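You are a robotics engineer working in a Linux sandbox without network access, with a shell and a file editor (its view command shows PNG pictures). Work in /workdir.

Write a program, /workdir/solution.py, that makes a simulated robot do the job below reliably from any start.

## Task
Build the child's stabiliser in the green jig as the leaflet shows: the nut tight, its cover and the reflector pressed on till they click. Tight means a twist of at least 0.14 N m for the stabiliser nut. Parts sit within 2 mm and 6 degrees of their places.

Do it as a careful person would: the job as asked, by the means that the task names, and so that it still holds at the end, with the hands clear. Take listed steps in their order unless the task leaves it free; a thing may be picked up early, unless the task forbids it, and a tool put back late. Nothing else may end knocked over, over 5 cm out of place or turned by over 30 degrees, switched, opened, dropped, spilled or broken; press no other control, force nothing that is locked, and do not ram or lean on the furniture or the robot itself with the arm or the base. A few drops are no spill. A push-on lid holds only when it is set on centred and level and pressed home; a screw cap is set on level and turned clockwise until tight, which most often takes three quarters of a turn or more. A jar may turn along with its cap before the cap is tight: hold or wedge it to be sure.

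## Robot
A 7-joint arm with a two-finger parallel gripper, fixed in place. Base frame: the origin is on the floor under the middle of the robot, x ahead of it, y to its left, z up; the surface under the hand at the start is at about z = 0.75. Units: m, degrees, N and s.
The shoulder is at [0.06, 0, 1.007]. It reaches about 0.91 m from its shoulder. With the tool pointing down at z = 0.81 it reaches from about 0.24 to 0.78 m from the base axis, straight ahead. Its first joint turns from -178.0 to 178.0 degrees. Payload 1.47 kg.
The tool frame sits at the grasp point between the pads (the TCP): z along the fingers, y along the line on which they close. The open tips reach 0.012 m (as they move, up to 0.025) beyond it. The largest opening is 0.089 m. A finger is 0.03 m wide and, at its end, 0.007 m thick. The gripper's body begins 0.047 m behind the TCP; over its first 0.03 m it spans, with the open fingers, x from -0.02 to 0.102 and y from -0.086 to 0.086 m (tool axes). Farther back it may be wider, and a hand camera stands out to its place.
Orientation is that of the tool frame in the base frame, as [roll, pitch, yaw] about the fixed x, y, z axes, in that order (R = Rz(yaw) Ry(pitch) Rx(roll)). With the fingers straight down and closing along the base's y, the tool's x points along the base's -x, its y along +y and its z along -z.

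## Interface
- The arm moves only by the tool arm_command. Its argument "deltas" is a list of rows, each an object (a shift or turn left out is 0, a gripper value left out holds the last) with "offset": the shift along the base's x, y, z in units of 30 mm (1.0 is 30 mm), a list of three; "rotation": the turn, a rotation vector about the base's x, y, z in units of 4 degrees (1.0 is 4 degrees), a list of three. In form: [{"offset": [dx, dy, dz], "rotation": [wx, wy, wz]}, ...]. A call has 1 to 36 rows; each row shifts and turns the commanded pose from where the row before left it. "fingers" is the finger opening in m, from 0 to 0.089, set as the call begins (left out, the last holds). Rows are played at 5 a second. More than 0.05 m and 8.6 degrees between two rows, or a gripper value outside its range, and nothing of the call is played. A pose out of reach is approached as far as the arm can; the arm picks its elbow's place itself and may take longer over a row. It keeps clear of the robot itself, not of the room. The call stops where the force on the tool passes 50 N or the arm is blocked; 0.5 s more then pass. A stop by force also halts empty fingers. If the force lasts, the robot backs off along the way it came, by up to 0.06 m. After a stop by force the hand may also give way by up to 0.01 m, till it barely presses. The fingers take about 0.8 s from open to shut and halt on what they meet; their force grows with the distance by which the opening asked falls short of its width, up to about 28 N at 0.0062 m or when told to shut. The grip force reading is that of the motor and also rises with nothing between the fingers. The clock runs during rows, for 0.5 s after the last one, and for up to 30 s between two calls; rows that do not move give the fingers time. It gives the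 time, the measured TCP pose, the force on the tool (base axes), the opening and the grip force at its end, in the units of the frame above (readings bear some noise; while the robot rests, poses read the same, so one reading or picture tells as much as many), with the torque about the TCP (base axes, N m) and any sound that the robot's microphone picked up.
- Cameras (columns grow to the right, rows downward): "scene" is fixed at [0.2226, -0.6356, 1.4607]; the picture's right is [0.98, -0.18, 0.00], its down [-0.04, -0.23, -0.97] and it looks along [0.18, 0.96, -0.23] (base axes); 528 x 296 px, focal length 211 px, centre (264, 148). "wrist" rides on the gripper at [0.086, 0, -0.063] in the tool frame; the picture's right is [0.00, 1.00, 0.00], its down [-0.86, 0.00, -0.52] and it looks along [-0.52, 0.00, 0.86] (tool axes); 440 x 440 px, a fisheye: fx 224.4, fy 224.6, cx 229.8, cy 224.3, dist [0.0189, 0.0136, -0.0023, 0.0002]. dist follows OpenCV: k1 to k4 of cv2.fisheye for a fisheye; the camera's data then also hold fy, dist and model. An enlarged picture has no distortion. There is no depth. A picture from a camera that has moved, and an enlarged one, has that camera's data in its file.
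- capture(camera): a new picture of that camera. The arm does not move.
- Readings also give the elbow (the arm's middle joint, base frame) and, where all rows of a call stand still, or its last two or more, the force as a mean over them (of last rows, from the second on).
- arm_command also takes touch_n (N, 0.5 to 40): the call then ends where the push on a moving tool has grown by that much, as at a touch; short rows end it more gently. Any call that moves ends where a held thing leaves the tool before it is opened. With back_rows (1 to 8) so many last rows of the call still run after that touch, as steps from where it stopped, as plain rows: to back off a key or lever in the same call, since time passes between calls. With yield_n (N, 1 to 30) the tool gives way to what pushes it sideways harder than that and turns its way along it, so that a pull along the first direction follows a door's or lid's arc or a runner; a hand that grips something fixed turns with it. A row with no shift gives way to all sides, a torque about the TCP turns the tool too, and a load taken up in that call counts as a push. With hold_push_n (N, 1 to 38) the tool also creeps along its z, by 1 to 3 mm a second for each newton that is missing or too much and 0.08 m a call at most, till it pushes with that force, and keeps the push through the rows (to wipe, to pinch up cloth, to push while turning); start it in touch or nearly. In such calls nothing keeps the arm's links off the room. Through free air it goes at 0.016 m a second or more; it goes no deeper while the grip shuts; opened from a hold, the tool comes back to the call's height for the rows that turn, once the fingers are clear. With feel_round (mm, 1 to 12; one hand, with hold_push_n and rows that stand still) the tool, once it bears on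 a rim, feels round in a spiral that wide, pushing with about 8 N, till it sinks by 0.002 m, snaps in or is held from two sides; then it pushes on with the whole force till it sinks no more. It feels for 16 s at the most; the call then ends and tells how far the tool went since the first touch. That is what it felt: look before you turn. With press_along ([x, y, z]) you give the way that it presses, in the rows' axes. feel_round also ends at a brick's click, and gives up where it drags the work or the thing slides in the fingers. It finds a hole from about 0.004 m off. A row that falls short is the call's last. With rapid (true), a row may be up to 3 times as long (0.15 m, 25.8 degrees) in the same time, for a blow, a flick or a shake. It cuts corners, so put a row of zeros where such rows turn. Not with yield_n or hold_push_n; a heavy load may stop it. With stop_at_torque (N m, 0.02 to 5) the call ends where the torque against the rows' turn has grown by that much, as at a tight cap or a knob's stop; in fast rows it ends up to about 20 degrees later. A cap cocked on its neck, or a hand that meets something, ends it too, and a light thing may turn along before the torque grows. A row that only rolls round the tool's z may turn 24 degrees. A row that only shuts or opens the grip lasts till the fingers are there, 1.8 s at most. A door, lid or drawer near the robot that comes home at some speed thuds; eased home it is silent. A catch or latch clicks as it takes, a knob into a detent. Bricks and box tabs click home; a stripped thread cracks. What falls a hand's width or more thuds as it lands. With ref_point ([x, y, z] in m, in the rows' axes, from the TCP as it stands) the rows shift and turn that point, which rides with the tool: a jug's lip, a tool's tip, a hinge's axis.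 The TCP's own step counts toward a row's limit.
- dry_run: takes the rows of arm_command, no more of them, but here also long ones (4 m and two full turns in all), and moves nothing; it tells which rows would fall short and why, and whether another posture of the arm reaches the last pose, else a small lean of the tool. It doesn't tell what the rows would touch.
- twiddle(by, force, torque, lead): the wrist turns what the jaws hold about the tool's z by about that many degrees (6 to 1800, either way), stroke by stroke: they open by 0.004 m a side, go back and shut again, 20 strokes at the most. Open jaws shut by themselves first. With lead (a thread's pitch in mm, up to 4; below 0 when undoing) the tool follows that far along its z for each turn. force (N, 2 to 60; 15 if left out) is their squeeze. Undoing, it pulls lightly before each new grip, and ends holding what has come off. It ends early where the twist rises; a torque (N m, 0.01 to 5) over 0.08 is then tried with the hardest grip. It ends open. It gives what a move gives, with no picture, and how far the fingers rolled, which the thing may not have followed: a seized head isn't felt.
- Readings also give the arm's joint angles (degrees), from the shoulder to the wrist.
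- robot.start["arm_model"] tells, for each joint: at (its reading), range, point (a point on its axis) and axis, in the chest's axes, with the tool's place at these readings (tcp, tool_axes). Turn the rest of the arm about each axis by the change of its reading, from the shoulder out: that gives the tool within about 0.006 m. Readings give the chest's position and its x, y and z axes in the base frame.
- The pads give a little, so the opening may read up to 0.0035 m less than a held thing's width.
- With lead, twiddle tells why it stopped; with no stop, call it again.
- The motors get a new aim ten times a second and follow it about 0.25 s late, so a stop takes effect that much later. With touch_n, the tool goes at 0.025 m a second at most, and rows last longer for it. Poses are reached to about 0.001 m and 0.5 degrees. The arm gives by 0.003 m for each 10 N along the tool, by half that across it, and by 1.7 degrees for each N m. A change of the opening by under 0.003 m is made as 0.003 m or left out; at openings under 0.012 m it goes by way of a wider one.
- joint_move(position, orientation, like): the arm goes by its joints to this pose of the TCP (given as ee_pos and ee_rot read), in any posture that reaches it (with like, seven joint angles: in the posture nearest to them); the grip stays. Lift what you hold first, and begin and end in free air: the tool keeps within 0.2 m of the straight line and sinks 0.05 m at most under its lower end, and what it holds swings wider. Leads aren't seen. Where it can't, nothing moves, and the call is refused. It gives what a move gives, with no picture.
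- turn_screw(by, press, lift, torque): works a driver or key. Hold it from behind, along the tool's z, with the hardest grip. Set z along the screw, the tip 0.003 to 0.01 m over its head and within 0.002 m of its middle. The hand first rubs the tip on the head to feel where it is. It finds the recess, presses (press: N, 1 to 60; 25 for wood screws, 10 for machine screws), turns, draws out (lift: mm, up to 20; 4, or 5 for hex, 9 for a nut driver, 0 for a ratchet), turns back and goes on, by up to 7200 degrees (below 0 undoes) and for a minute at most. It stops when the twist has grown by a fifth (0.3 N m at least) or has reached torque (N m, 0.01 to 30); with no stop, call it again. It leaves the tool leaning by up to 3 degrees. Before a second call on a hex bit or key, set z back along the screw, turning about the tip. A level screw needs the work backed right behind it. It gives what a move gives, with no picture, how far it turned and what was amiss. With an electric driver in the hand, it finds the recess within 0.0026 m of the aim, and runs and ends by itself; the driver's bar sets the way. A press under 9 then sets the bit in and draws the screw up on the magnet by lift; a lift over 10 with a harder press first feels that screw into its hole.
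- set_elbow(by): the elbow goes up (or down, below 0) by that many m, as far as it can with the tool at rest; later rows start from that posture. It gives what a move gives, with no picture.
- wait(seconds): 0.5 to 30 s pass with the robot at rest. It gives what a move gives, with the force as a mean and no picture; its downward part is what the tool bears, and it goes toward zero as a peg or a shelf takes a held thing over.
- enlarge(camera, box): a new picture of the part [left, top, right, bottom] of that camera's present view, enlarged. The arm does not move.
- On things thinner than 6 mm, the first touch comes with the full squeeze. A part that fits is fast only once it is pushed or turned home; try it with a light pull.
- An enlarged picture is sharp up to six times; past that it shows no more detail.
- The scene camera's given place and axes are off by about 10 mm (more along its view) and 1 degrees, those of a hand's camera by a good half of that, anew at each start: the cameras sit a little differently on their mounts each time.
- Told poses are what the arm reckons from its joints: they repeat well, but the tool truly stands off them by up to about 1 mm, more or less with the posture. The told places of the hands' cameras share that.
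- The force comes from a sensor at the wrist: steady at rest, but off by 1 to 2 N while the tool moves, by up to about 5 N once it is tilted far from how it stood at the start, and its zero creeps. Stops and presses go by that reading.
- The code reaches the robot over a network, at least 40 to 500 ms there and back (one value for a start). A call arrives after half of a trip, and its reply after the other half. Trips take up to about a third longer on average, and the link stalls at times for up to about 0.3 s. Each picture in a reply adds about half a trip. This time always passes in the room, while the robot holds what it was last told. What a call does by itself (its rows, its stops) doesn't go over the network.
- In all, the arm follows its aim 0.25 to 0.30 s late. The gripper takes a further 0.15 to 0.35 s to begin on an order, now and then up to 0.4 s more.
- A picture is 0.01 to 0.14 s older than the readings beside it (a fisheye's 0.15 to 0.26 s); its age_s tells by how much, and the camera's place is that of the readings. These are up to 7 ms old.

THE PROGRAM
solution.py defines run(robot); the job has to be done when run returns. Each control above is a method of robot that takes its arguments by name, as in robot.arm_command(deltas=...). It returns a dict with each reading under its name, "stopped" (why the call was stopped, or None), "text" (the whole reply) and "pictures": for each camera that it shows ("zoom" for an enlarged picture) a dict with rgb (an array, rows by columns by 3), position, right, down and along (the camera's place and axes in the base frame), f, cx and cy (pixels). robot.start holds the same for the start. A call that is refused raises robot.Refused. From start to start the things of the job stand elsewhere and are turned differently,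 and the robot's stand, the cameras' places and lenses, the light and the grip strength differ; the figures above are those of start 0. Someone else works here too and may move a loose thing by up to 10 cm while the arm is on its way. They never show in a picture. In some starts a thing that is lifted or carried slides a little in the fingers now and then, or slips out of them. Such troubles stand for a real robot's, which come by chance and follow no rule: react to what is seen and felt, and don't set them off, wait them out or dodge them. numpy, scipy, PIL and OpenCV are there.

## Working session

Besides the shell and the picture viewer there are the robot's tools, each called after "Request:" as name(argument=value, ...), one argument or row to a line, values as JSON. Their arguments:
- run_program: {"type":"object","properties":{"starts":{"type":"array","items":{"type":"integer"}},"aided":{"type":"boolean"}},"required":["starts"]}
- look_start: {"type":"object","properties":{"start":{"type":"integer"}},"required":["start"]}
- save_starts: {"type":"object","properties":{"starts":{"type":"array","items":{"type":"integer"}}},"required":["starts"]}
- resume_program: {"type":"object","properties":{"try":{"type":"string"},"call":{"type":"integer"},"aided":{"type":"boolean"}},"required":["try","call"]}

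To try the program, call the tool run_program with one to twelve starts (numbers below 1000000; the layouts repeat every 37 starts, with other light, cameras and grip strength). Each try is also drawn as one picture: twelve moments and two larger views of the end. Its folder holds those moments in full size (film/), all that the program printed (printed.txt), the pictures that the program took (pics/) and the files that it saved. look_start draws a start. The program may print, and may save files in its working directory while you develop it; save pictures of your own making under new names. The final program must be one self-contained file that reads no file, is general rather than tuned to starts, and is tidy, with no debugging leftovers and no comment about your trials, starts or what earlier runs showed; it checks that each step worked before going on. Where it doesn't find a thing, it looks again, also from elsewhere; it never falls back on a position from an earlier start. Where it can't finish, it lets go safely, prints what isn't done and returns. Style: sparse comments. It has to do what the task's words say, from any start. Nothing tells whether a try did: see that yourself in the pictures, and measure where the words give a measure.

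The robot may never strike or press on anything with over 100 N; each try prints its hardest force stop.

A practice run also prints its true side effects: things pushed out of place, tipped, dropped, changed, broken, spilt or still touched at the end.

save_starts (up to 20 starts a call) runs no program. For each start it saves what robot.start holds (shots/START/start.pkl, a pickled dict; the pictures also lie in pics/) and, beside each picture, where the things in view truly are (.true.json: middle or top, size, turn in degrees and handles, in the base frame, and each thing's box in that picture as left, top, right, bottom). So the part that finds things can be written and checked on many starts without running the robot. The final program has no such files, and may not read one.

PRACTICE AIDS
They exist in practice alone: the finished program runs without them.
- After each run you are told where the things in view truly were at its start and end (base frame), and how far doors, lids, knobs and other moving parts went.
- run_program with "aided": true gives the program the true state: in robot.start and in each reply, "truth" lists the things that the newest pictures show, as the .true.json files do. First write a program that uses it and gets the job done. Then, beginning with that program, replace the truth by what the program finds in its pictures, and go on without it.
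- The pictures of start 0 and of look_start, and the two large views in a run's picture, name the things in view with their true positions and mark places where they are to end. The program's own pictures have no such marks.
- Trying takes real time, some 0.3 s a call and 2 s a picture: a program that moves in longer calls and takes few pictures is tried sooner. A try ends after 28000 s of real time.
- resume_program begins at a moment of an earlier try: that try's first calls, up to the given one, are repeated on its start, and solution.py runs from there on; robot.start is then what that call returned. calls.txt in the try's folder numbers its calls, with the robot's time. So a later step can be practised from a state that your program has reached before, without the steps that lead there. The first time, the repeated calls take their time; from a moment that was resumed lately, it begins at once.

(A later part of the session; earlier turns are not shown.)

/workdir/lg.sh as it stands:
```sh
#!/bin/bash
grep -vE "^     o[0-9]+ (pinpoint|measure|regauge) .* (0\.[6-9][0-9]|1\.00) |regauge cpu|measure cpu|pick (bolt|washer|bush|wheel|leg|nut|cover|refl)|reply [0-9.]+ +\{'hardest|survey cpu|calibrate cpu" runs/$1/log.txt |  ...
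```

Request:
run_program(
  starts=[29,30,31,32,33,34,35,36],
)

```text
start 29: the program ran to its end; ended at 790 s after 289 calls; force stops 0; side effects: none; picture: runs/051_start29/film.png
truly, at the start (base frame, m): stabiliser axle bolt middle [0.296, 0.41, 0.782], turned 29.0 degrees; stabiliser washer middle [0.498, 0.244, 0.771], turned -56.0 degrees; pink stabiliser wheel middle [0.133, 0.699, 0.766], turned 50.0 degrees; stabiliser washer middle [0.523, 0.206, 0.771], turned -56.0 degrees; white stabiliser leg middle [0.556, 0.287, 0.79], turned -52.0 degrees; stabiliser washer middle [0.548, 0.169, 0.771], turned -56.0 degrees; stabiliser nut middle [0.227, 0.466, 0.754], turned 155.0 degrees; black nut cover middle [0.369, 0.348, 0.759], turned -162.0 degrees; round orange reflector middle [0.448, 0.313, 0.757], turned -127.0 degrees; washer peg board middle [0.523, 0.206, 0.762], turned -56.0 degrees; leg rest middle [0.553, 0.292, 0.778], turned -52.0 degrees; reflector rest middle [0.636, 0.325, 0.756], turned -45.0 degrees
truly, at the end (base frame, m): pink stabiliser wheel middle [0.318, 0.488, 0.788], turned 41.0 degrees; stabiliser washer middle [0.318, 0.488, 0.807], turned -11.0 degrees; white stabiliser leg middle [0.372, 0.434, 0.828], turned -45.0 degrees; stabiliser washer middle [0.318, 0.488, 0.813], turned -4.0 degrees; black nut cover middle [0.318, 0.488, 0.824], turned 134.0 degrees; round orange reflector middle [0.348, 0.458, 0.814], turned -62.0 degrees; stabiliser leaflet middle [0.486, 0.57, 0.883], turned -45.0 degrees; leg rest middle [0.553, 0.292, 0.778], turned -52.0 degrees; washer peg board middle [0.523, 0.206, 0.762], turned -56.0 degrees; reflector rest middle [0.636, 0.325, 0.756], turned -45.0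 degrees; hand brush middle [0.743, 0.248, 0.789], turned 50.0 degrees
The stabiliser is built.

start 30: the program ran to its end; ended at 1109 s after 434 calls; force stops 0; side effects: none; picture: runs/051_start30/film.png
truly, at the start (base frame, m): stabiliser axle bolt middle [0.361, 0.739, 0.782], turned -62.0 degrees; stabiliser washer middle [0.5, 0.225, 0.771], turned -50.0 degrees; brass wheel bush middle [0.306, 0.392, 0.767], turned 46.0 degrees; pink stabiliser wheel middle [0.191, 0.593, 0.766], turned -41.0 degrees; stabiliser washer middle [0.529, 0.191, 0.771], turned -50.0 degrees; white stabiliser leg middle [0.591, 0.24, 0.79], turned -43.0 degrees; stabiliser washer middle [0.558, 0.156, 0.771], turned -50.0 degrees; stabiliser nut middle [0.084, 0.663, 0.754], turned -175.0 degrees; black nut cover middle [0.308, 0.53, 0.759], turned 62.0 degrees; round orange reflector middle [0.339, 0.355, 0.757], turned 112.0 degrees; stabiliser leaflet middle [0.521, 0.535, 0.883], turned -45.0 degrees; washer peg board middle [0.529, 0.191, 0.762], turned -50.0 degrees; leg rest middle [0.587, 0.244, 0.778], turned -43.0 degrees; reflector rest middle [0.672, 0.29, 0.756], turned -45.0 degrees
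truly, at the end (base frame, m): pink stabiliser wheel middle [0.353, 0.452, 0.788], turned -50.0 degrees; stabiliser washer middle [0.354, 0.453, 0.807], turned -14.0 degrees; white stabiliser leg middle [0.408, 0.398, 0.828], turned -45.0 degrees; stabiliser washer middle [0.354, 0.453, 0.813], turned -5.0 degrees; black nut cover middle [0.354, 0.452, 0.824], turned 87.0 degrees; round orange reflector middle [0.384, 0.423, 0.814], turned -172.0 degrees; stabiliser leaflet middle [0.521, 0.535, 0.883], turned -45.0 degrees; washer peg board middle [0.529, 0.191, 0.762], turned -50.0 degrees; leg rest middle [0.587, 0.244, 0.778], turned -43.0 degrees; reflector rest middle [0.672, 0.29, 0.756], turned -45.0 degrees; hand brush middle [0.778, 0.212, 0.789], turned 50.0 degrees
bolt: the move ended early
bolt: the bolt is not where it seemed to be
bolt: the bolt sits badly in the fingers
The stabiliser is built.

start 31: the program ran to its end; ended at 837 s after 327 calls; force stops 0; side effects: none; picture: runs/051_start31/film.png
truly, at the start (base frame, m): stabiliser axle bolt middle [0.239, 0.399, 0.782], turned 86.0 degrees; stabiliser washer middle [0.49, 0.163, 0.771], turned -55.0 degrees; brass wheel bush middle [0.322, 0.36, 0.767], turned 2.0 degrees; pink stabiliser wheel middle [0.155, 0.65, 0.766], turned 75.0 degrees; stabiliser washer middle [0.516, 0.126, 0.771], turned -55.0 degrees; white stabiliser leg middle [0.592, 0.169, 0.79], turned -50.0 degrees; stabiliser washer middle [0.542, 0.089, 0.771], turned -55.0 degrees; stabiliser nut middle [0.232, 0.495, 0.754], turned -99.0 degrees; black nut cover middle [0.143, 0.469, 0.759], turned 128.0 degrees; round orange reflector middle [0.64, 0.23, 0.757], turned -12.0 degrees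; stabiliser leaflet middle [0.521, 0.464, 0.883], turned -45.0 degrees; washer peg board middle [0.516, 0.126, 0.762], turned -55.0 degrees; leg rest middle [0.588, 0.173, 0.778], turned -50.0 degrees; reflector rest middle [0.672, 0.219, 0.756], turned -45.0 degrees
truly, at the end (base frame, m): pink stabiliser wheel middle [0.354, 0.382, 0.788], turned 67.0 degrees; stabiliser washer middle [0.354, 0.382, 0.807], turned -15.0 degrees; white stabiliser leg middle [0.408, 0.328, 0.828], turned -45.0 degrees; stabiliser washer middle [0.354, 0.382, 0.813], turned 10.0 degrees; black nut cover middle [0.354, 0.382, 0.824], turned 123.0 degrees; round orange reflector middle [0.384, 0.352, 0.814], turned -7.0 degrees; stabiliser leaflet middle [0.521, 0.464, 0.883], turned -45.0 degrees; washer peg board middle [0.516, 0.126, 0.762], turned -55.0 degrees; leg rest middle [0.588, 0.173, 0.778], turned -50.0 degrees; reflector rest middle [0.672, 0.219, 0.756], turned -45.0 degrees; hand brush middle [0.778, 0.142, 0.789], turned 50.0 degrees
reflector: the fingers met something beside the reflector
reflector: the fingers met something beside the reflector
The stabiliser is built.

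start 32: the program ran to its end; ended at 876 s after 359 calls; force stops 0; side effects: none; picture: runs/051_start32/film.png
truly, at the start (base frame, m): stabiliser axle bolt middle [0.437, 0.264, 0.782], turned -4.0 degrees; stabiliser washer middle [0.527, 0.186, 0.771], turned -32.0 degrees; brass wheel bush middle [0.269, 0.529, 0.767], turned -63.0 degrees; pink stabiliser wheel middle [0.329, 0.648, 0.766], turned -129.0 degrees; stabiliser washer middle [0.565, 0.162, 0.771], turned -32.0 degrees; white stabiliser leg middle [0.679, 0.166, 0.79], turned -41.0 degrees; stabiliser nut middle [0.236, 0.577, 0.754], turned -24.0 degrees; black nut cover middle [0.287, 0.405, 0.759], turned 21.0 degrees; round orange reflector middle [0.432, 0.324, 0.758], turned 63.0 degrees; stabiliser leaflet middle [0.592, 0.464, 0.883], turned -45.0 degrees
truly, at the end (base frame, m): pink stabiliser wheel middle [0.424, 0.382, 0.788], turned -128.0 degrees; stabiliser washer middle [0.424, 0.382, 0.807], turned -17.0 degrees; white stabiliser leg middle [0.478, 0.328, 0.828], turned -45.0 degrees; stabiliser washer middle [0.425, 0.381, 0.813], turned 26.0 degrees; black nut cover middle [0.424, 0.382, 0.824], turned 35.0 degrees; round orange reflector middle [0.454, 0.352, 0.814], turned -168.0 degrees; washer peg board middle [0.565, 0.162, 0.762], turned -32.0 degrees; stabiliser leaflet middle [0.592, 0.464, 0.883], turned -45.0 degrees; leg rest middle [0.675, 0.17, 0.778], turned -41.0 degrees; reflector rest middle [0.742, 0.219, 0.756], turned -45.0 degrees
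bolt: the reflector is not where it seemed to be
bush: the move ended early
The stabiliser is built.

start 33: the program ran to its end; ended at 748 s after 288 calls; force stops 0; side effects: none; picture: runs/051_start33/film.png
truly, at the start (base frame, m): stabiliser axle bolt middle [0.249, 0.507, 0.782], turned 24.0 degrees; stabiliser washer middle [0.495, 0.24, 0.771], turned -45.0 degrees; brass wheel bush middle [0.179, 0.509, 0.767], turned -19.0 degrees; pink stabiliser wheel middle [0.254, 0.726, 0.766], turned 44.0 degrees; stabiliser washer middle [0.527, 0.208, 0.771], turned -45.0 degrees; white stabiliser leg middle [0.6, 0.225, 0.79], turned -45.0 degrees; stabiliser washer middle [0.559, 0.177, 0.771], turned -45.0 degrees; black nut cover middle [0.402, 0.313, 0.759], turned 38.0 degrees; round orange reflector middle [0.515, 0.313, 0.757], turned 118.0 degrees
truly, at the end (base frame, m): pink stabiliser wheel middle [0.353, 0.453, 0.788], turned 85.0 degrees; stabiliser washer middle [0.353, 0.453, 0.807], turned -11.0 degrees; white stabiliser leg middle [0.408, 0.398, 0.828], turned -45.0 degrees; stabiliser washer middle [0.354, 0.452, 0.813], turned 11.0 degrees; black nut cover middle [0.354, 0.452, 0.824], turned -95.0 degrees; round orange reflector middle [0.384, 0.422, 0.814], turned 143.0 degrees; stabiliser leaflet middle [0.519, 0.505, 0.883], turned -45.0 degrees; washer peg board middle [0.527, 0.208, 0.762], turned -45.0 degrees; leg rest middle [0.596, 0.229, 0.778], turned -45.0 degrees; reflector rest middle [0.672, 0.29, 0.756], turned -45.0 degrees; hand brush middle [0.778, 0.212, 0.789], turned 50.0 degrees
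The stabiliser is built.

start 34: the program ran to its end; ended at 767 s after 303 calls; force stops 0; side effects: none; picture: runs/051_start34/film.png
truly, at the start (base frame, m): stabiliser axle bolt middle [0.203, 0.531, 0.782], turned -11.0 degrees; stabiliser washer middle [0.436, 0.281, 0.771], turned -29.0 degrees; brass wheel bush middle [0.298, 0.732, 0.767], turned -83.0 degrees; pink stabiliser wheel middle [0.203, 0.791, 0.766], turned 20.0 degrees; stabiliser washer middle [0.475, 0.26, 0.771], turned -29.0 degrees; white stabiliser leg middle [0.547, 0.314, 0.79], turned -42.0 degrees; stabiliser washer middle [0.515, 0.238, 0.771], turned -29.0 degrees; stabiliser nut middle [0.2, 0.622, 0.754], turned -65.0 degrees; black nut cover middle [0.283, 0.444, 0.759], turned 78.0 degrees; round orange reflector middle [0.707, 0.349, 0.757], turned -63.0 degrees; washer peg board middle [0.475, 0.26, 0.762], turned -29.0 degrees; leg rest middle [0.542, 0.318, 0.778], turned -42.0 degrees; stabiliser leaflet middle [0.486, 0.57, 0.883], turned -45.0 degrees
truly, at the end (base frame, m): pink stabiliser wheel middle [0.318, 0.488, 0.788], turned 41.0 degrees; stabiliser washer middle [0.318, 0.488, 0.807], turned -12.0 degrees; white stabiliser leg middle [0.372, 0.434, 0.828], turned -45.0 degrees; stabiliser washer middle [0.319, 0.487, 0.813], turned 18.0 degrees; black nut cover middle [0.318, 0.488, 0.824], turned 148.0 degrees; round orange reflector middle [0.348, 0.458, 0.814], turned 61.0 degrees; stabiliser leaflet middle [0.486, 0.57, 0.883], turned -45.0 degrees; washer peg board middle [0.475, 0.26, 0.762], turned -29.0 degrees; leg rest middle [0.542, 0.318, 0.778], turned -42.0 degrees; reflector rest middle [0.636, 0.325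, 0.756], turned -45.0 degrees; hand brush middle [0.743, 0.248, 0.789], turned 50.0 degrees
The stabiliser is built.

start 35: the program ran to its end; ended at 816 s after 279 calls; force stops 0; side effects: none; picture: runs/051_start35/film.png
truly, at the start (base frame, m): stabiliser axle bolt middle [0.341, 0.533, 0.782], turned 112.0 degrees; stabiliser washer middle [0.522, 0.383, 0.771], turned -49.0 degrees; brass wheel bush middle [0.464, 0.542, 0.767], turned 124.0 degrees; pink stabiliser wheel middle [0.24, 0.8, 0.766], turned 102.0 degrees; stabiliser washer middle [0.551, 0.35, 0.771], turned -49.0 degrees; white stabiliser leg middle [0.637, 0.361, 0.79], turned -43.0 degrees; stabiliser washer middle [0.581, 0.316, 0.771], turned -49.0 degrees; stabiliser nut middle [0.253, 0.58, 0.754], turned 131.0 degrees; black nut cover middle [0.417, 0.435, 0.759], turned -65.0 degrees; round orange reflector middle [0.796, 0.449, 0.757], turned -5.0 degrees; washer peg board middle [0.551, 0.35, 0.762], turned -49.0 degrees; leg rest middle [0.633, 0.365, 0.778], turned -43.0 degrees; stabiliser leaflet middle [0.556, 0.641, 0.883], turned -45.0 degrees; reflector rest middle [0.707, 0.396, 0.756], turned -45.0 degrees
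truly, at the end (base frame, m): stabiliser axle bolt middle [0.389, 0.559, 0.795], turned 135.0 degrees; stabiliser washer middle [0.39, 0.559, 0.77], turned -80.0 degrees; brass wheel bush middle [0.39, 0.558, 0.788], turned 149.0 degrees; pink stabiliser wheel middle [0.16, 0.842, 0.766], turned 126.0 degrees; stabiliser washer middle [0.551, 0.35, 0.771], turned -49.0 degrees; white stabiliser leg middle [0.637, 0.361, 0.79], turned -43.0 degrees; stabiliser washer middle [0.581, 0.316, 0.771], turned -49.0 degrees; stabiliser nut middle [0.253, 0.58, 0.754], turned 131.0 degrees; black nut cover middle [0.417, 0.435, 0.759], turned -65.0 degrees; washer peg board middle [0.551, 0.35, 0.762], turned -49.0 degrees; stabiliser leaflet middle [0.556, 0.641, 0.883], turned -45.0 degrees; leg rest middle [0.633, 0.365, 0.778], turned -43.0 degrees; reflector rest middle [0.707, 0.396, 0.756], turned -45.0 degrees
wheel: the wheel is no longer where it was
wheel: the wheel is not in the fingers
wheel: the wheel is not in the fingers
wheel: the fingers met something beside the wheel
wheel: the wheel is not in the fingers
wheel: the wheel is not in the fingers
wheel: the fingers cannot close on the wheel where it lay
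Not done: wheel, second washer, leg, third washer, nut, cover, reflector (wheel: too many attempts)

start 36: the program ran to its end; ended at 825 s after 321 calls; force stops 0; side effects: none; picture: runs/051_start36/film.png
truly, at the start (base frame, m): stabiliser axle bolt middle [0.282, 0.529, 0.782], turned -123.0 degrees; stabiliser washer middle [0.554, 0.213, 0.771], turned -47.0 degrees; brass wheel bush middle [0.44, 0.315, 0.767], turned -140.0 degrees; pink stabiliser wheel middle [0.376, 0.667, 0.766], turned -54.0 degrees; stabiliser washer middle [0.584, 0.181, 0.771], turned -47.0 degrees; white stabiliser leg middle [0.676, 0.229, 0.79], turned -51.0 degrees; stabiliser washer middle [0.615, 0.148, 0.771], turned -47.0 degrees; stabiliser nut middle [0.207, 0.657, 0.754], turned 145.0 degrees; black nut cover middle [0.237, 0.553, 0.759], turned -96.0 degrees; round orange reflector middle [0.867, 0.286, 0.757], turned 171.0 degrees; washer peg board middle [0.584, 0.181, 0.762], turned -47.0 degrees; stabiliser leaflet middle [0.623, 0.486, 0.883], turned -45.0 degrees; leg rest middle [0.672, 0.234, 0.778], turned -51.0 degrees
truly, at the end (base frame, m): pink stabiliser wheel middle [0.459, 0.418, 0.788], turned -32.0 degrees; stabiliser washer middle [0.459, 0.417, 0.807], turned -11.0 degrees; white stabiliser leg middle [0.514, 0.363, 0.828], turned -45.0 degrees; stabiliser washer middle [0.46, 0.417, 0.813], turned 21.0 degrees; black nut cover middle [0.46, 0.417, 0.824], turned -90.0 degrees; round orange reflector middle [0.49, 0.387, 0.814], turned -33.0 degrees; washer peg board middle [0.584, 0.181, 0.762], turned -47.0 degrees; stabiliser leaflet middle [0.623, 0.486, 0.883], turned -45.0 degrees; leg rest middle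 [0.672, 0.234, 0.778], turned -51.0 degrees; reflector rest middle [0.778, 0.254, 0.756], turned -45.0 degrees
cover: the cover is not where it seemed to be
The stabiliser is built.
```

```bash
cd /workdir && sed -n '/pick wheel/,$p' runs/051_start35/log.txt | sed 's/  */ /g' | cut -c1-200 | head -120
```

```text
[261s] pick wheel
 o027 best_of wheel 0.89 [-275.6 65. -0.2] lean 0 moved [ 0.1 -0.2 0.2]
 o028 best_of wheel 0.89 [-275.6 65. -0.2] lean 0 moved [ 0.1 -0.3 0.2]
 measure cpu 0.5 
 plan_pick cpu 0.1 wheel angles [100. 30. 0.] gap 44 room 8.0 pad [-9. -0. 20.1]
 o029 pinpoint wheel 0.43 [-275.6 65. -0.3] lean 0 moved [-1.7 -0.9 -0.8]
 o030 support wheel 0.03 [-275.5 65. -0.3] lean 0 moved [-0.1 0. -0.1]
 o031 pinpoint wheel 0.51 [-275.6 64.9 -0.2] lean 0 moved [ 0.2 -0. -0.4]
 o032 pinpoint wheel 0.05 [-275.9 50.3 -0.1] lean 0 moved [-0.1 -0.8 -0. ]
 o033 support wheel 0.03 [-275.6 64.9 -0.2] lean 0 moved [-0. -0. -0.]
 TROUBLE in pick the wheel is no longer where it was s1
[273s] seek wheel
 o034 find_pose wheel 0.95 [-343.6 108.7 -0.7] lean 1 moved [ 1.5 0.3 -3.4]
 o035 LOCATE wheel guess [-344.7 112.5 0. ] 0.95 [-343.9 108.7 15.8] lean 1
 plan_pick cpu 0.7 cover angles [-170. -10. 0.] gap 40 room 8.0 pad [-0. -0. 20.4]
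[288s] pick wheel
 o036 best_of wheel 0.89 [-343.6 108.8 -0.9] lean 1 moved [ 0.3 -0.1 0.4]
 measure cpu 0.4 
 plan_pick cpu 0.2 wheel None
 plan_pick cpu 2.1 wheel angles [60. 52. 0.] gap 88 room 8.0 ROUGH pad [ 14. -27. 20.2]
 o037 pinpoint wheel 0.93 [-343.6 108.8 -1. ] lean 1 moved [ 0. -0.4 0.3]
 o038 support wheel 0.93 [-343.6 108.7 -1. ] lean 1 moved [-0. -0. -0.1]
 reply 337.3 stopped in row 1: the held thing left the tool; the commanded pose is now the measured one {} 
 TROUBLE in pick the wheel is not in the fingers s2
[341s] seek wheel
 POSTURE False [ 93. 84. -35. 41. 9. 11. 36.] [-67. 18. 79.]
 o039 LOCATE wheel guess [-323.1 116. 0. ] 0.22 [-384.7 79.4 27.8] lean 13
 o040 find_pose wheel 0.96 [-385.5 80.3 -0.3] lean 0 moved [ 1.8 -0. -3.9]
 o041 LOCATE wheel guess [-386. 82.5 0. ] 0.96 [-385.5 80.3 16.2] lean 0
 plan_pick cpu 0.6 cover angles [-170. -10. 0.] gap 40 room 8.0 pad [-0. -0. 20.4]
[412s] pick wheel
 o042 best_of wheel 0.99 [-385.2 80. -0.3] lean 0 moved [ 0.2 -0.3 0.2]
 measure cpu 0.3 
 plan_pick cpu 0.3 wheel None
 plan_pick cpu 1.5 wheel angles [62. 52. 0.] gap 88 room 8.0 ROUGH pad [ 14. -27. 19.3]
 o043 pinpoint wheel 0.80 [-385.5 80.5 -0.6] lean 0 moved [-0.2 -0.3 0.3]
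 o044 support wheel 0.98 [-385.6 80.6 -0.6] lean 0 moved [ 0.1 -0.1 0.1]
 reply 460.8 stopped in row 5: the held thing left the tool; the commanded pose is now the measured one {} 
 TROUBLE in pick the wheel is not in the fingers s3
[464s] seek wheel
 POSTURE False [ 94. 84. -31. 39. -2. 13. 42.] [-64. 19. 77.]
 o045 LOCATE wheel guess [-363. 89. 0.] 0.26 [-416.8 49.2 31.4] lean 19
 o046 find_pose wheel 0.94 [-423.6 50.2 -1. ] lean 1 moved [ 1.3 0.3 -3.3]
 o047 LOCATE wheel guess [-424.6 53.4 0. ] 0.94 [-423.8 50.1 15.5] lean 1
 plan_pick cpu 0.5 cover angles [-170. -10. 0.] gap 40 room 8.0 pad [-0. -0. 20.4]
[540s] pick wheel
 o048 best_of wheel 0.88 [-423.5 50.4 -1. ] lean 1 moved [ 0.1 -0.1 0.1]
 measure cpu 0.2 
 plan_pick cpu 0.2 wheel None
 plan_pick cpu 1.3 wheel angles [68. 52. 0.] gap 88 room 8.0 ROUGH pad [ 14. -27. 20.4]
 o049 pinpoint wheel 0.94 [-423.4 50.2 -1. ] lean 1 moved [ 0.2 -0.5 0.2]
 o050 support wheel 0.93 [-423.4 50.1 -1. ] lean 1 moved [-0.1 -0. -0.1]
 push 4 tip [-394.1 47.5 24.7] F [0.6 0.2 1.5] gap 88.0
 TROUBLE in pick the fingers met something beside the wheel s4
[584s] seek wheel
 POSTURE False [ 94. 84. -25. 39. -8. 11. 42.] [-64. 17. 75.]
 o051 find_pose wheel 0.95 [-423.4 50.1 -1.1] lean 1 moved [ 1.5 0.5 -3.1]
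 o052 LOCATE wheel guess [-423.4 53.3 0. ] 0.95 [-423.6 50. 15.4] lean 1
 plan_pick cpu 0.8 cover angles [-170. -10. 0.] gap 40 room 8.0 pad [-0. -0. 20.4]
[600s] pick wheel
 o053 best_of wheel 0.91 [-423.3 50.3 -1.4] lean 1 moved [ 0.2 -0.2 0.3]
 measure cpu 0.3 
 plan_pick cpu 0.2 wheel None
 plan_pick cpu 0.9 wheel angles [100. 52. 0.] gap 88 room 8.0 ROUGH pad [12. 27. 18.4]
 o054 pinpoint wheel 0.89 [-423.3 50.3 -1.3] lean 1 moved [0.1 0.1 0.1]
 o055 support wheel 0.84 [-423.3 50.3 -1.3] lean 1 moved [ 0. 0. -0.]
 reply 645.6 stopped in row 1: the held thing left the tool; the commanded pose is now the measured one {} 
 TROUBLE in pick the wheel is not in the fingers s5
[649s] seek wheel
 POSTURE False [ 76. 86. 29. 37. -14. 10. -22.] [ 56. 13. -64.]
 o056 find_pose wheel 0.92 [-380.1 76.8 -0.5] lean 0 moved [ 1.6 0.3 -3.5]
 o057 LOCATE wheel guess [-377.3 82.9 0. ] 0.92 [-380.2 76.8 16. ] lean 0
 plan_pick cpu 0.7 cover angles [-170. -10. 0.] gap 40 room 8.0 pad [-0. -0. 20.4]
[666s] pick wheel
 o058 best_of wheel 0.98 [-380.3 76.6 -0.1] lean 0 moved [ 0.4 -0.3 -0.2]
 measure cpu 0.3 
 plan_pick cpu 0.2 wheel None
 plan_pick cpu 0.8 wheel angles [100. 52. 0.] gap 88 room 8.0 ROUGH pad [ 9. 27. 12.6]
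 o059 pinpoint wheel 0.97 [-380.2 76.7 -0.3] lean 0 moved [0.1 0. 0.3]
 o060 support wheel 0.96 [-380.1 76.8 -0.3] lean 0 moved [-0. 0.1 0. ]
 TROUBLE in pick the wheel is not in the fingers s6
[716s] seek wheel
 POSTURE False [ 71. 86. 34. 37. -14. 12. -28.] [ 58. 16. -68.]
 o061 find_pose wheel 0.93 [-386.5 76.8 -0.4] lean 0 moved [ 1.8 0. -3.6]
 o062 LOCATE wheel guess [-389.3 80.8 0. ] 0.93 [-386.5 76.8 16.1] lean 0
 plan_pick cpu 0.6 cover angles [-170. -10. 0.] gap 40 room 8.0 pad [-0. -0. 20.4]
[732s] pick wheel
 o063 best_of wheel 0.97 [-386.5 76.7 -0.1] lean 0 moved [ 0.2 -0.4 -0.2]
 measure cpu 0.3 
 plan_pick cpu 0.3 wheel None
 plan_pick cpu 2.3 wheel None
 plan_pick cpu 4.3 wheel None
[765s] drag wheel
 plan_drag cpu 3.2 (array([105., 45., 0.]), array([ 25.9, -36.8, 0. ]))
 push feel tip [-351.9 18.1 23.4] F [0.3 2.6 5.6] gap 0.0
 TROUBLE in pick the fingers cannot close on the wheel where it lay s7
 POSTURE True [ 59. 66. 34. 70. -16. 10. -27.] [ 70. 19. -88.]
END 0
```

View /workdir/runs/051_start35/film.png

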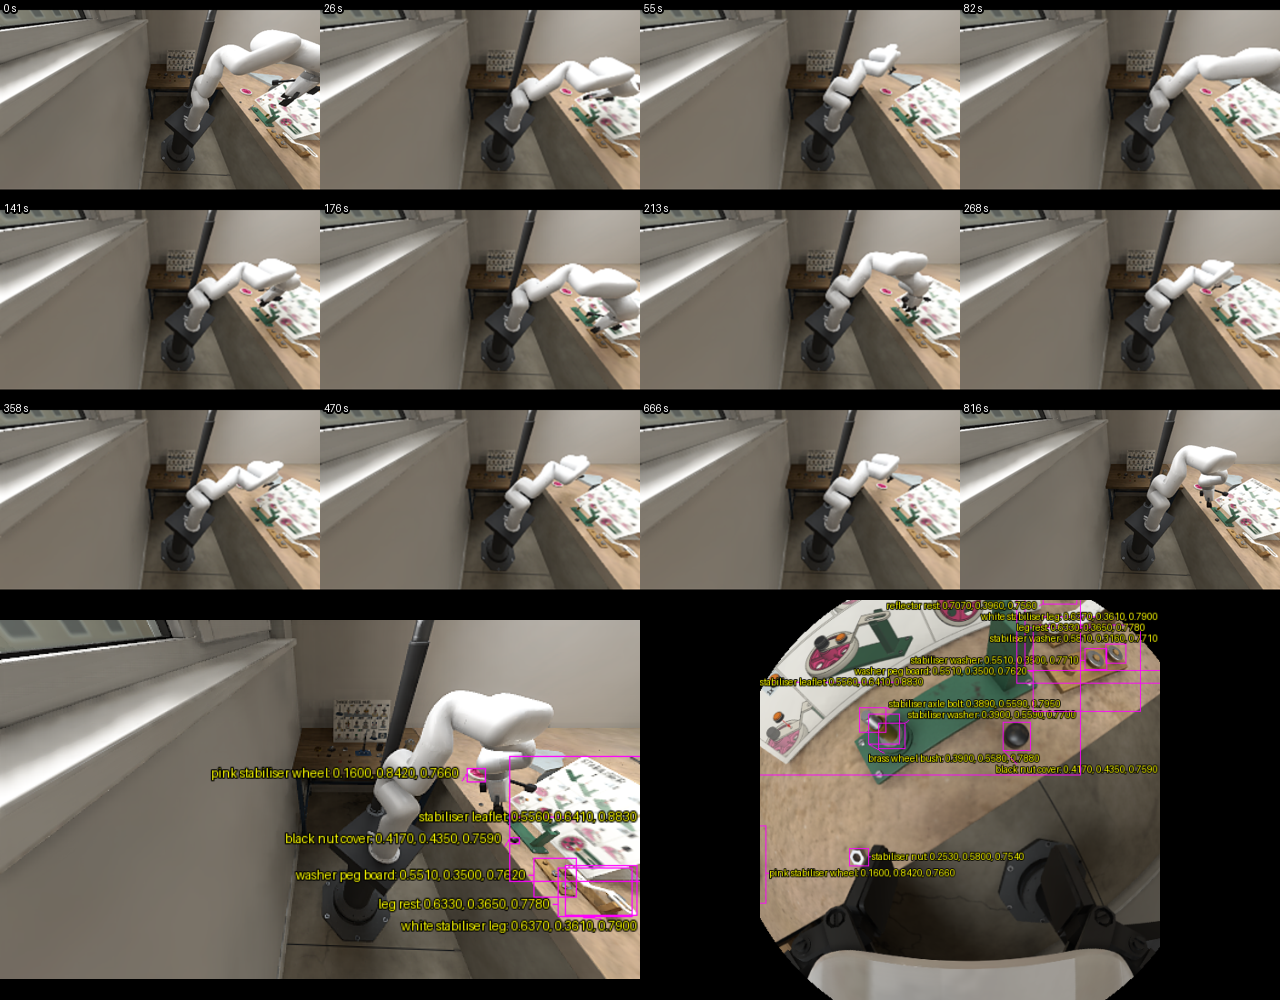

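```bash
cd /workdir && cat off.py t52.py t35.py
```

```text
import pickle,glob,sys,time
for f in sorted(glob.glob('/workdir/src/*.py')): exec(compile(open(f).read(),f,'exec'))
np.set_printoptions(precision=2,suppress=True,linewidth=170)
from PIL import Image
def mk(d):
    v=View.__new__(View)
    v.rgb=d['rgb']; v.smooth=cv2.GaussianBlur(v.rgb.astype(np.float32),(0,0),0.8)
    v.told=Frame(*d['told']); v.eye=Frame(*d['eye']); v.tool=Frame(*d['tool']); v.gap=d['gap']; v.focal=d['focal']; v.centre=d['centre']; v.dist=d['dist']
    return v
def load(run):
    L=pickle.load(open(f'/workdir/runs/{run}/log.pkl','rb'))
    L['cal']=[mk(d) for d in L['cal']]
    L['views']=[(mk(a),mk(b)) for a,b in L['views']]
    L['jig']=Frame(*L['jig']); L['leaflet']=Frame(*L['leaflet'])
    return L
RUNS=['009_start0']+[f'010_start{k}' for k in (1,2,4,7,8,9,12,13,16,18)]
def draw(view,pts,img=None,k=2,col=(255,0,0),r=1):
    if img is None: img=cv2.resize(view.rgb,None,fx=k,fy=k,interpolation=cv2.INTER_CUBIC)
    for p in (view.project(pts)+0.5)*k-0.5:
        if np.isfinite(p).all() and abs(p).max()<5000: cv2.circle(img,(int(round(p[0]*8)),int(round(p[1]*8))),r*6,col,-1,cv2.LINE_AA,3)
    return img
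def sheet(ims,cols,size=None,out='/workdir/pics/a.png'):
    if size: ims=[cv2.resize(i,(size,int(size*i.shape[0]/i.shape[1])),interpolation=cv2.INTER_AREA if size<i.shape[1] else cv2.INTER_CUBIC) for i in ims]
    h=max(i.shape[0] for i in ims); w=max(i.shape[1] for i in ims)
    o=np.zeros((h*((len(ims)+cols-1)//cols),w*cols,3),np.uint8)
    for k,i in enumerate(ims): o[k//cols*h:k//cols*h+i.shape[0],k%cols*w:k%cols*w+i.shape[1]]=i
    Image.fromarray(o).save(out)
import json
def pic(path,E=Frame((0,0,0)),gap=88):
    d=json.load(open(path+'.json')); d=dict(d); d['rgb']=np.array(Image.open(path+'.png').convert('RGB'))
    return d
NAMES={'stabiliser axle bolt':BOLT,'stabiliser washer':WASHER,'brass wheel bush':BUSH,'pink stabiliser wheel':WHEEL,'white stabiliser leg':LEG,'stabiliser nut':NUT,'black nut cover':COVER,'round orange reflector':REFLECTOR}
def truth(L):
    o=[]
    for x in L['truth']:
        if x['name'] in NAMES:
            k=NAMES[x['name']]; F=upright((x['centre'][0]*1e3,x['centre'][1]*1e3,x['foot_top_z'][0]*1e3),x['yaw'])
            o.append(Part(k,F*Frame((-76,0,0)) if k is LEG else F))
    return o
def screens(L): return [SHEET.at(L['leaflet']*SHEET_SLOPE),POST.at(L['jig'])]
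def survey(run,k):
    d=pickle.load(open(f'/workdir/runs/{run}/survey{k}.pkl','rb')); d['views']=[mk(v) for v in d['views']]; d['jig']=Frame(*d['jig']); d['leaflet']=Frame(*d['leaflet']); return d
def crop(v,p,r,size=300):
    x,y=v.project(p); h=r*v.scale(p); k=size/2/h
    return cv2.warpAffine(v.rgb,np.array([[k,0,size/2-k*x],[0,k,size/2-k*y]]),(size,size),flags=cv2.INTER_CUBIC)

def unsnap(run,k):
    def un(x):
        if isinstance(x,list): return [un(v) for v in x]
        if isinstance(x,tuple) and x and isinstance(x[0],str):
            if x[0]=='K': return globals()[x[1].upper()]
            if x[0]=='S': return [s for s in STEPS if s.name==x[1]][0]
            if x[0]=='D': return {un(a):un(b) for a,b in x[1]}
            if x[0]=='O':
                o=object.__new__(globals()[x[1]]); vars(o).update({k:un(v) for k,v in x[2].items()}); return o
        return x
    s=un(pickle.load(open(f'/workdir/runs/{run}/s{k}.pkl','rb'))); s.camera.arm=s.arm; return s
from off import *
s=unsnap('048_start22',2); s.failed_grips=[]; d=survey('045_start22',0)
s.leaflet=fit(d['views'],sheet_shape,d['leaflet'],(6,6,0,0,0,1.5),(8,4,2,1))[0]; print(s.jig.local(s.leaflet.p))
def dr(F,kind=REFLECTOR):
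    p=Part(kind,s.jig*F,True); t=time.time(); d=s.plan_drag(p)
    if d:
        _,tilt,cant=tool_angles(d[0]).round(); c=d[0](-15*np.sign(tilt),-8*np.sign(cant),tip_depth(0))
    print(F.p,round(F.lean),d and (np.round(tool_angles(d[0])),(s.jig.R.T@d[1]).round(),(s.jig.local(c)-s.jig.local(p.middle)*(1,1,0)).round()),round(time.time()-t,1),flush=True)
for u,v in ((334.5,143),(330,160),(300,135)): dr(Frame((u,v,15),turn(180,0,0)))
for u,v in ((309,154),(319,152),(300,170),(330,180)): dr(Frame((u,v,0)))
dr(Frame((25,5,34.7)),WASHER); dr(Frame((40,72,0)),NUT)
from off import *
import copy
from multiprocessing import Pool
cv2.setNumThreads(1)
JIGS=[(0.46,0.346),(0.495,0.452),(0.318,0.489),(0.389,0.488),(0.424,0.382),(0.53,0.42),(0.39,0.35)]
def moved_site(d):
    s=unsnap('039_start19',2); d=np.r_[vec(*d)*1e3-s.jig.p[:2],0]
    s.jig=s.jig.moved(d); s.leaflet=s.leaflet.moved(d); s.bulk=s.bulk+d; s.clutter=s.clutter+d; s.bare[:,:3]+=d
    for p in s.built: p.frame=p.frame.moved(d)
    for b in s.stands: b.frame=b.frame.moved(d)
    s.held=None; s.loose=[]; s.failed_grips=[]; return s
def one(seed):
    rng=np.random.default_rng(seed)
    while True:
        s=moved_site(JIGS[rng.integers(len(JIGS))]); arm=s.arm
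        s.leaflet=s.leaflet.moved(s.jig.R@vec(rng.uniform(-10,8),rng.uniform(-10,5),0))
        a=rng.uniform(0,360); q=upright((340,110,0),a)(rng.uniform(40,105),0,0); p=s.jig(q); dist=norm((p-arm.shoulder)[:2])
        if dist<885 and s.leaflet.local(p)[0]>238 and min(b.distance(p+UP*3) for b in s.stands)>28 and q[0]<425: break
    lean=29*(rng.random()<0.3); R=turn(0,0,rng.uniform(0,360))@turn(0,lean,0)
    F=Frame(p-UP*(REFLECTOR.body@R[2]).min(),R); part=Part(REFLECTOR,F,lean>0); s.loose=[part]
    arm.tool=tool_frame(s.jig(0,0,130),135,0); arm.gap=35; out=[seed,q[:2].round(),round(dist),lean]; t=time.process_time()
    def go(g,load=()): w=s.way_to(g,load); arm.tool=g; return len(w)
    try:
        st='view'; go(s.viewpoint(part.middle+UP*5,170))
        plan=s.best_plan(part)
        if plan is None:
            d=s.plan_drag(part); return out+['NOPLAN',d and (np.round(tool_angles(d[0])),(s.jig.R.T@d[1]).round()),round(time.process_time()-t)]
        out+=[np.round(tool_angles(plan.tool)),round(plan.room,1),'R'*plan.rough,plan.tool.local(F(REFLECTOR.grip)).round(1)]
        arm.gap=plan.gap; st='in'; go(plan.tool.moved(UP*33)); s.loose=[]
        s.held=part; s.grip=squared(plan.tool.inverse()*F,REFLECTOR); arm.gap=23; arm.tool=plan.tool.moved(UP*20)
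        if not plan.rough:
            try: st='seat'; f=s.plan_seat(STEPS[-1]); st='out'; out+=[go(s.tool_for(f.moved(UP*18)),s.load())]; return out+['ok',round(time.process_time()-t)]
            except Trouble as e: out+=[st+' '+str(e)]
        st='rest'; f=s.plan_rest(); st='out2'; out+=[go(s.tool_for(f.moved(UP*18)),s.load()),round(f.lean)]
        return out+['ok',round(time.process_time()-t)]
    except (Trouble,Lost) as e: return out+['FAIL',st,str(e)]
if __name__=='__main__':
    with Pool(2) as p: R=p.map(one,eval(sys.argv[1]),1)
    for r in sorted(R,key=lambda r:r[2]):
        if r[-2]!='ok' or r[2]>860 or len(sys.argv)>2: print(*r)
    print(sum(r[-2]=='ok' for r in R),len(R))
```

```bash
cd /workdir && for s in 30 31 32 36; do echo "== $s"; ./lg.sh 051_start$s 150 | grep -B9 -A12 TROUBLE | grep -v "push 4\|the tool went" | head -62; done
```

```text
== 30
 plan_pick cpu 0.1 cover angles [120. 0. 0.] gap 40 room 8.0 pad [0. -0. 17.9]
 plan_pick cpu 0.2 reflector angles [90. 0. 0.] gap 37 room 8.0 pad [0. -0. 20.9]
 o005 best_of bolt 0.80 [-197.8 207. -0.1] lean 0 moved [-0.1 0.2 0.1]
 o006 best_of bolt 0.81 [-197.8 207. -0.1] lean 0 moved [-0. 0.2 0.1]
 plan_pick cpu 0.6 bolt angles [17. 45. 0.] gap 17 room 7.7 pad [5. -0. 19.4]
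 o008 support bolt 0.93 [-197.4 207. 0.1] lean 0 moved [0.1 0.2 0.1]
[133s] insert bolt
 o011 regauge bolt 0.57 [-31.8 -13.7 22.3] lean 31 moved [0.4 0.3 -0.1]
 reply 155.6 {'OOR': 'row 3 (row 3: the arm is stretched; short by 0.002 m and 7.0 degrees)'} [33. 82. 38. 22. -174. -91. 76.]
 TROUBLE in insert the move ended early s1
[157s] put_down
 plan_rest cpu 0.1 [-117. -71. 0.] lean 0 tool [129. 44. 0.]
 push 3 foot [-116.3 -70.7 16.9] F [-0.2 -0.2 -0.5] gap 9.2
 plan_pick cpu 0.2 cover angles [120. 0. 0.] gap 40 room 8.0 pad [0. -0. 17.9]
 plan_pick cpu 0.2 reflector angles [90. 0. 0.] gap 37 room 8.0 pad [0. -0. 20.9]
 POSTURE True [22. 39. 33. 100. -144. -44. 73.] [69. 47. -133.]
 o012 best_of bolt 0.15 [-116.4 -66.4 -0.] lean 0 moved [-0.1 -0.3 -0.]
 o013 best_of bolt 0.29 [-101.3 -71.7 -0.] lean 0 moved [0.1 -0.3 0.]
 TROUBLE in measure the bolt is not where it seemed to be s2
 TROUBLE in pick the bolt is not where it seemed to be 
[183s] seek bolt
 o014 LOCATE bolt guess [-122.5 -62.7 0.] 0.50 [-124.3 -61.8 6.1] lean 97
 o015 LOCATE bolt guess [-218.3 -28.4 0.] 0.00
 o016 LOCATE bolt guess [-197.6 -48.6 0.] 0.30 [-132.8 -57.1 11.6] lean 85
 o017 LOCATE bolt guess [-26.2 -16.7 8.] 0.00 [-36.2 15.5 30.1] lean 21
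 o018 LOCATE bolt guess [-223.6 -49.5 0.] 0.00
 o019 LOCATE bolt guess [-247.7 -27.1 0.] 0.00
 o020 LOCATE bolt guess [341.4 113. 0.] 0.00
 POSTURE False [82. 44. -81. 102. 26. 51. 40.] [-34. 53. 82.]
 o021 LOCATE bolt guess [446.5 33.5 0.] 0.00
 plan_pick cpu 0.2 cover angles [120. 0. 0.] gap 40 room 8.0 pad [0. -0. 17.9]
 plan_pick cpu 0.2 reflector angles [90. 0. 0.] gap 37 room 8.0 pad [0. -0. 20.9]
--
 push 3 foot [-121.1 -74.7 0.7] F [0.1 -0.7 0.8] gap 10.0
 o025 best_of bolt 0.79 [-119.9 -74.9 1.6] lean 0 moved [0.2 0.4 0.1]
 o026 best_of bolt 0.83 [-120. -74.9 -0.] lean 0 moved [0. 0.1 0.]
 plan_pick cpu 0.2 bolt angles [129. 0. 0.] gap 24 room 8.0 pad [0. -0. 10.9]
 o027 pinpoint bolt 0.59 [-120.2 -74.1 0.9] lean 0 moved [0.9 0. -0.9]
 o028 support bolt 0.74 [-120.2 -74. 0.9] lean 0 moved [-0. 0.1 0.]
[500s] insert bolt
 o030 regauge bolt 0.21 [3.3 -2.3 32.4] lean 0 moved [0.1 -0.5 0.]
 o031 regauge bolt 0.41 [16. 2.2 28.8] lean 24 moved [1. -0.2 -1.1]
 TROUBLE in regauge the bolt sits badly in the fingers s3
 TROUBLE in insert the bolt sits badly in the fingers 
[505s] put_down
 plan_rest cpu 0.1 [-117. -71. 0.] lean 0 tool [130. -0. -0.]
 push 3 foot [-118.9 -70.9 20.7] F [-0.1 0. 0.4] gap 9.6
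 plan_pick cpu 0.2 cover angles [120. 0. 0.] gap 40 room 8.0 pad [0. -0. 17.9]
 plan_pick cpu 0.2 reflector angles [90. 0. 0.] gap 37 room 8.0 pad [0. -0. 20.9]
 o032 best_of bolt 0.99 [-119.2 -67.7 -0.] lean 0 moved [0.2 0.3 0.1]
 o033 best_of bolt 0.98 [-119.2 -67.7 -0.] lean 0 moved [0.1 0.1 0.1]
 plan_pick cpu 0.3 bolt angles [128. 0. 0.] gap 24 room 8.0 pad [0. -0. 10.9]
 o035 support bolt 0.77 [-119.2 -67.8 0.1] lean 0 moved [-0. -0.1 0.]
[533s] insert bolt
 o039 find_on_axis bolt 0.90 [-0.2 0.3 12.4] lean 0 moved [0.2 -0.3 -0.1]
== 31
 reply 656.0 {'heard': 'snap'} 
 push 30 foot [0.2 1.5 63.] F [-3.7 -6. 21.1] gap 24.8
 o077 find_on_axis cover 1.00 [0.2 -0.1 64.9] lean 0 moved [0.5 -0.1 -0.3]
[661s] press_home cover
 o078 best_of reflector 0.94 [309.7 95. 0.1] lean 0 moved [0.2 -0. -0.1]
 o079 best_of reflector 0.94 [309.7 95. 0.1] lean 0 moved [0.1 -0.1 -0.1]
 plan_pick cpu 2.1 reflector angles [-60. 0. 0.] gap 30 room 8.0 pad [5. -0. 20.9]
 o081 support reflector 0.80 [309.9 95.4 0.1] lean 0 moved [0. -0.2 -0.]
 TROUBLE in pick the fingers met something beside the reflector s1
[683s] seek reflector
 o082 find_pose reflector 0.79 [309.8 95.4 0.4] lean 2 moved [0.2 0.1 -0.1]
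 o083 LOCATE reflector guess [310.7 94.9 0.] 0.79 [309.8 95.2 7.8] lean 2
 o084 best_of reflector 0.92 [309.6 95.6 0.4] lean 2 moved [0. -0. 0.]
 plan_pick cpu 1.6 reflector angles [52. 0. 0.] gap 30 room 8.0 pad [9. 0. 21.1]
 o086 support reflector 0.83 [310. 95.7 0.8] lean 2 moved [-0. 0.2 -0.]
 TROUBLE in pick the fingers met something beside the reflector s2
[741s] seek reflector
 o087 find_pose reflector 0.80 [309.7 95.1 0.5] lean 0 moved [-0. -0.1 -0.3]
 o088 LOCATE reflector guess [310.1 93.7 0.] 0.81 [309.7 95.1 7.7] lean 0
 o089 best_of reflector 0.92 [309.7 95.1 0.5] lean 0 moved [0. -0.1 -0.2]
 plan_pick cpu 2.0 reflector angles [130. 10. 0.] gap 37 room 8.0 pad [-9. 0. 21.9]
 o091 support reflector 0.71 [309.7 95. 0.8] lean 0 moved [-0. -0.1 -0.]
[782s] insert reflector
 reply 805.9 {'heard': 'snap'} 
 push 30 foot [42.2 0.9 57.5] F [-6.5 -7.6 25.2] gap 22.8
 o095 find_on_axis reflector 0.93 [41.9 0.2 59.] lean 0 moved [-0.3 -0.1 0.2]
[810s] press_home reflector
== 32
 o001 best_of cover 0.99 [-113.4 -80.8 -0.] lean 0 moved [0.1 0.1 0.]
 o002 best_of cover 0.99 [-113.4 -80.8 -0.] lean 0 moved [0. 0.2 0.]
 o003 best_of reflector 0.62 [46.1 -37.7 0.1] lean 0 moved [0. 0.1 -0.1]
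 o004 best_of reflector 0.62 [45.9 -37.6 0.1] lean 0 moved [-0.1 0. -0.1]
 TROUBLE in measure the reflector is not where it seemed to be s1
 TROUBLE in pick the reflector is not where it seemed to be 
[116s] seek reflector
 o005 find_pose reflector 0.82 [46.2 -31.9 1.2] lean 29 moved [-0. 0. 0.]
 o006 LOCATE reflector guess [45.9 -44.5 0.] 0.82 [46.1 -35.4 7.7] lean 29
 o007 best_of reflector 0.74 [46.2 -32.2 1.3] lean 29 moved [-0. -0.1 -0.1]
 plan_pick cpu 0.1 reflector angles [45. 0. 0.] gap 37 room 3.3 pad [12. -0. 22.]
 o009 support reflector 0.89 [46.2 -32.1 0.7] lean 29 moved [0. 0.1 -0.]
[155s] put_down
 plan_rest cpu 0.2 [-117. -8. 0.] lean 0 tool [164. -29. -0.]
 push 3 foot [-116.5 -9.2 -0.7] F [-0.1 0. 0.4] gap 22.9
 o011 best_of bolt 0.78 [92.4 -74. -0.1] lean 0 moved [-0.1 -0. 0.1]
 o012 best_of bolt 0.77 [92.4 -74. -0.1] lean 0 moved [-0.2 0. 0.1]
 plan_pick cpu 0.2 bolt angles [76. 0. 0.] gap 24 room 8.0 pad [0. -0. 10.9]
--
 o027 find_on_axis washer 0.71 [0.5 0.2 19.2] lean 0 moved [-0.2 -0.1 0.8]
 plan_pick cpu 0.1 reflector angles [115. 0. 0.] gap 37 room 8.0 pad [0. -0. 20.9]
 o028 best_of bush 1.00 [-214. -5. 0.2] lean 0 moved [-0. -0. -0.2]
 o029 best_of bush 1.00 [-214. -5. 0.2] lean 0 moved [0. 0.1 -0.2]
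 plan_pick cpu 0.2 bush angles [130. 0. 0.] gap 29 room 8.0 pad [0. -0. 11.]
 POSTURE False [11. 34. 54. 107. -15. 51. -75.] [20. 52. -100.]
 o031 support bush 0.94 [-214.1 -5.1 -0.] lean 0 moved [0. -0.1 -0.]
[271s] insert bush
 reply 275.6 stopped in row 14: the held thing left the tool; the commanded pose is now the measured one {} 
 TROUBLE in insert the move ended early s2
[279s] seek bush
 o033 LOCATE bush guess [-75.9 15.1 0.] 0.75 [-75.3 14.5 7.4] lean 90
 plan_pick cpu 0.1 reflector angles [105. 0. 0.] gap 37 room 8.0 pad [0. -0. 20.9]
 o034 best_of bush 0.62 [-87.5 25.8 7.2] lean 90 moved [-0.1 0. 0.1]
 plan_pick cpu 0.1 bush angles [-88. -10. 0.] gap 29 room 7.7 pad [9. -0. 20.2]
 o036 support bush 0.96 [-87.6 25.7 7.1] lean 90 moved [0. 0.2 -0.]
[320s] put_down
 plan_rest cpu 0.1 [-192. 6.9 1.9] lean 15 tool [0. 65. 0.]
 push 3 foot [-191.9 7.2 1.4] F [-0.1 -0.1 1.3] gap 15.1
[335s] seek bush
 o037 find_pose bush 0.85 [-192.2 7.4 -0.3] lean 0 moved [0.2 -0. -0.3]
 o038 LOCATE bush guess [-195.2 7.5 0.] 0.85 [-192.2 7.3 16.7] lean 0
== 36
 o066 support nut 0.81 [-348.4 -7.6 0.6] lean 0 moved [0. -0. 0.]
[442s] insert nut
 o070 find_on_axis nut 0.93 [0.4 0.1 73.3] lean 0 moved [0.3 -0.1 -0.5]
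 reply 533.5 {'fingers rolled': 1150.0, 'strokes': 7} 
 o071 find_on_axis nut 0.95 [-0.4 -0.2 68.6] lean 0 moved [0.4 0. -0.6]
 reply 620.6 the twist at the wrist rose to the torque asked for {'fingers rolled': 1013.0, 'strokes': 8} 
 o072 find_on_axis nut 0.72 [0.5 -0.1 64.9] lean 1 moved [0.3 -0. -0.2]
 o073 best_of cover 0.02 [-253.5 -55.4 0.2] lean 0 moved [0.1 -0.1 0.]
 TROUBLE in measure the cover is not where it seemed to be s1
 TROUBLE in pick the cover is not where it seemed to be 
[629s] seek cover
 o074 find_pose cover 0.78 [-238.3 33. -0.3] lean 0 moved [-0.5 0.7 -2.2]
 o075 LOCATE cover guess [-237.4 36.5 0.] 0.78 [-238.3 32.9 8.7] lean 0
 o076 best_of cover 0.80 [-238.3 33.2 -0.1] lean 0 moved [-0. -0.1 -0.2]
 plan_pick cpu 0.1 cover angles [130. 0. 0.] gap 40 room 8.0 pad [0. -0. 17.9]
 o078 support cover 0.83 [-238.2 33.1 0.7] lean 0 moved [-0.1 -0. 0.]
[698s] insert cover
 o082 regauge cover 0.52 [-2.1 0.2 75.6] lean 0 moved [-0.3 -0. 0.]
 push feel foot [1.6 -0.2 66.] F [-1.1 0.9 1.9] gap 24.8
```

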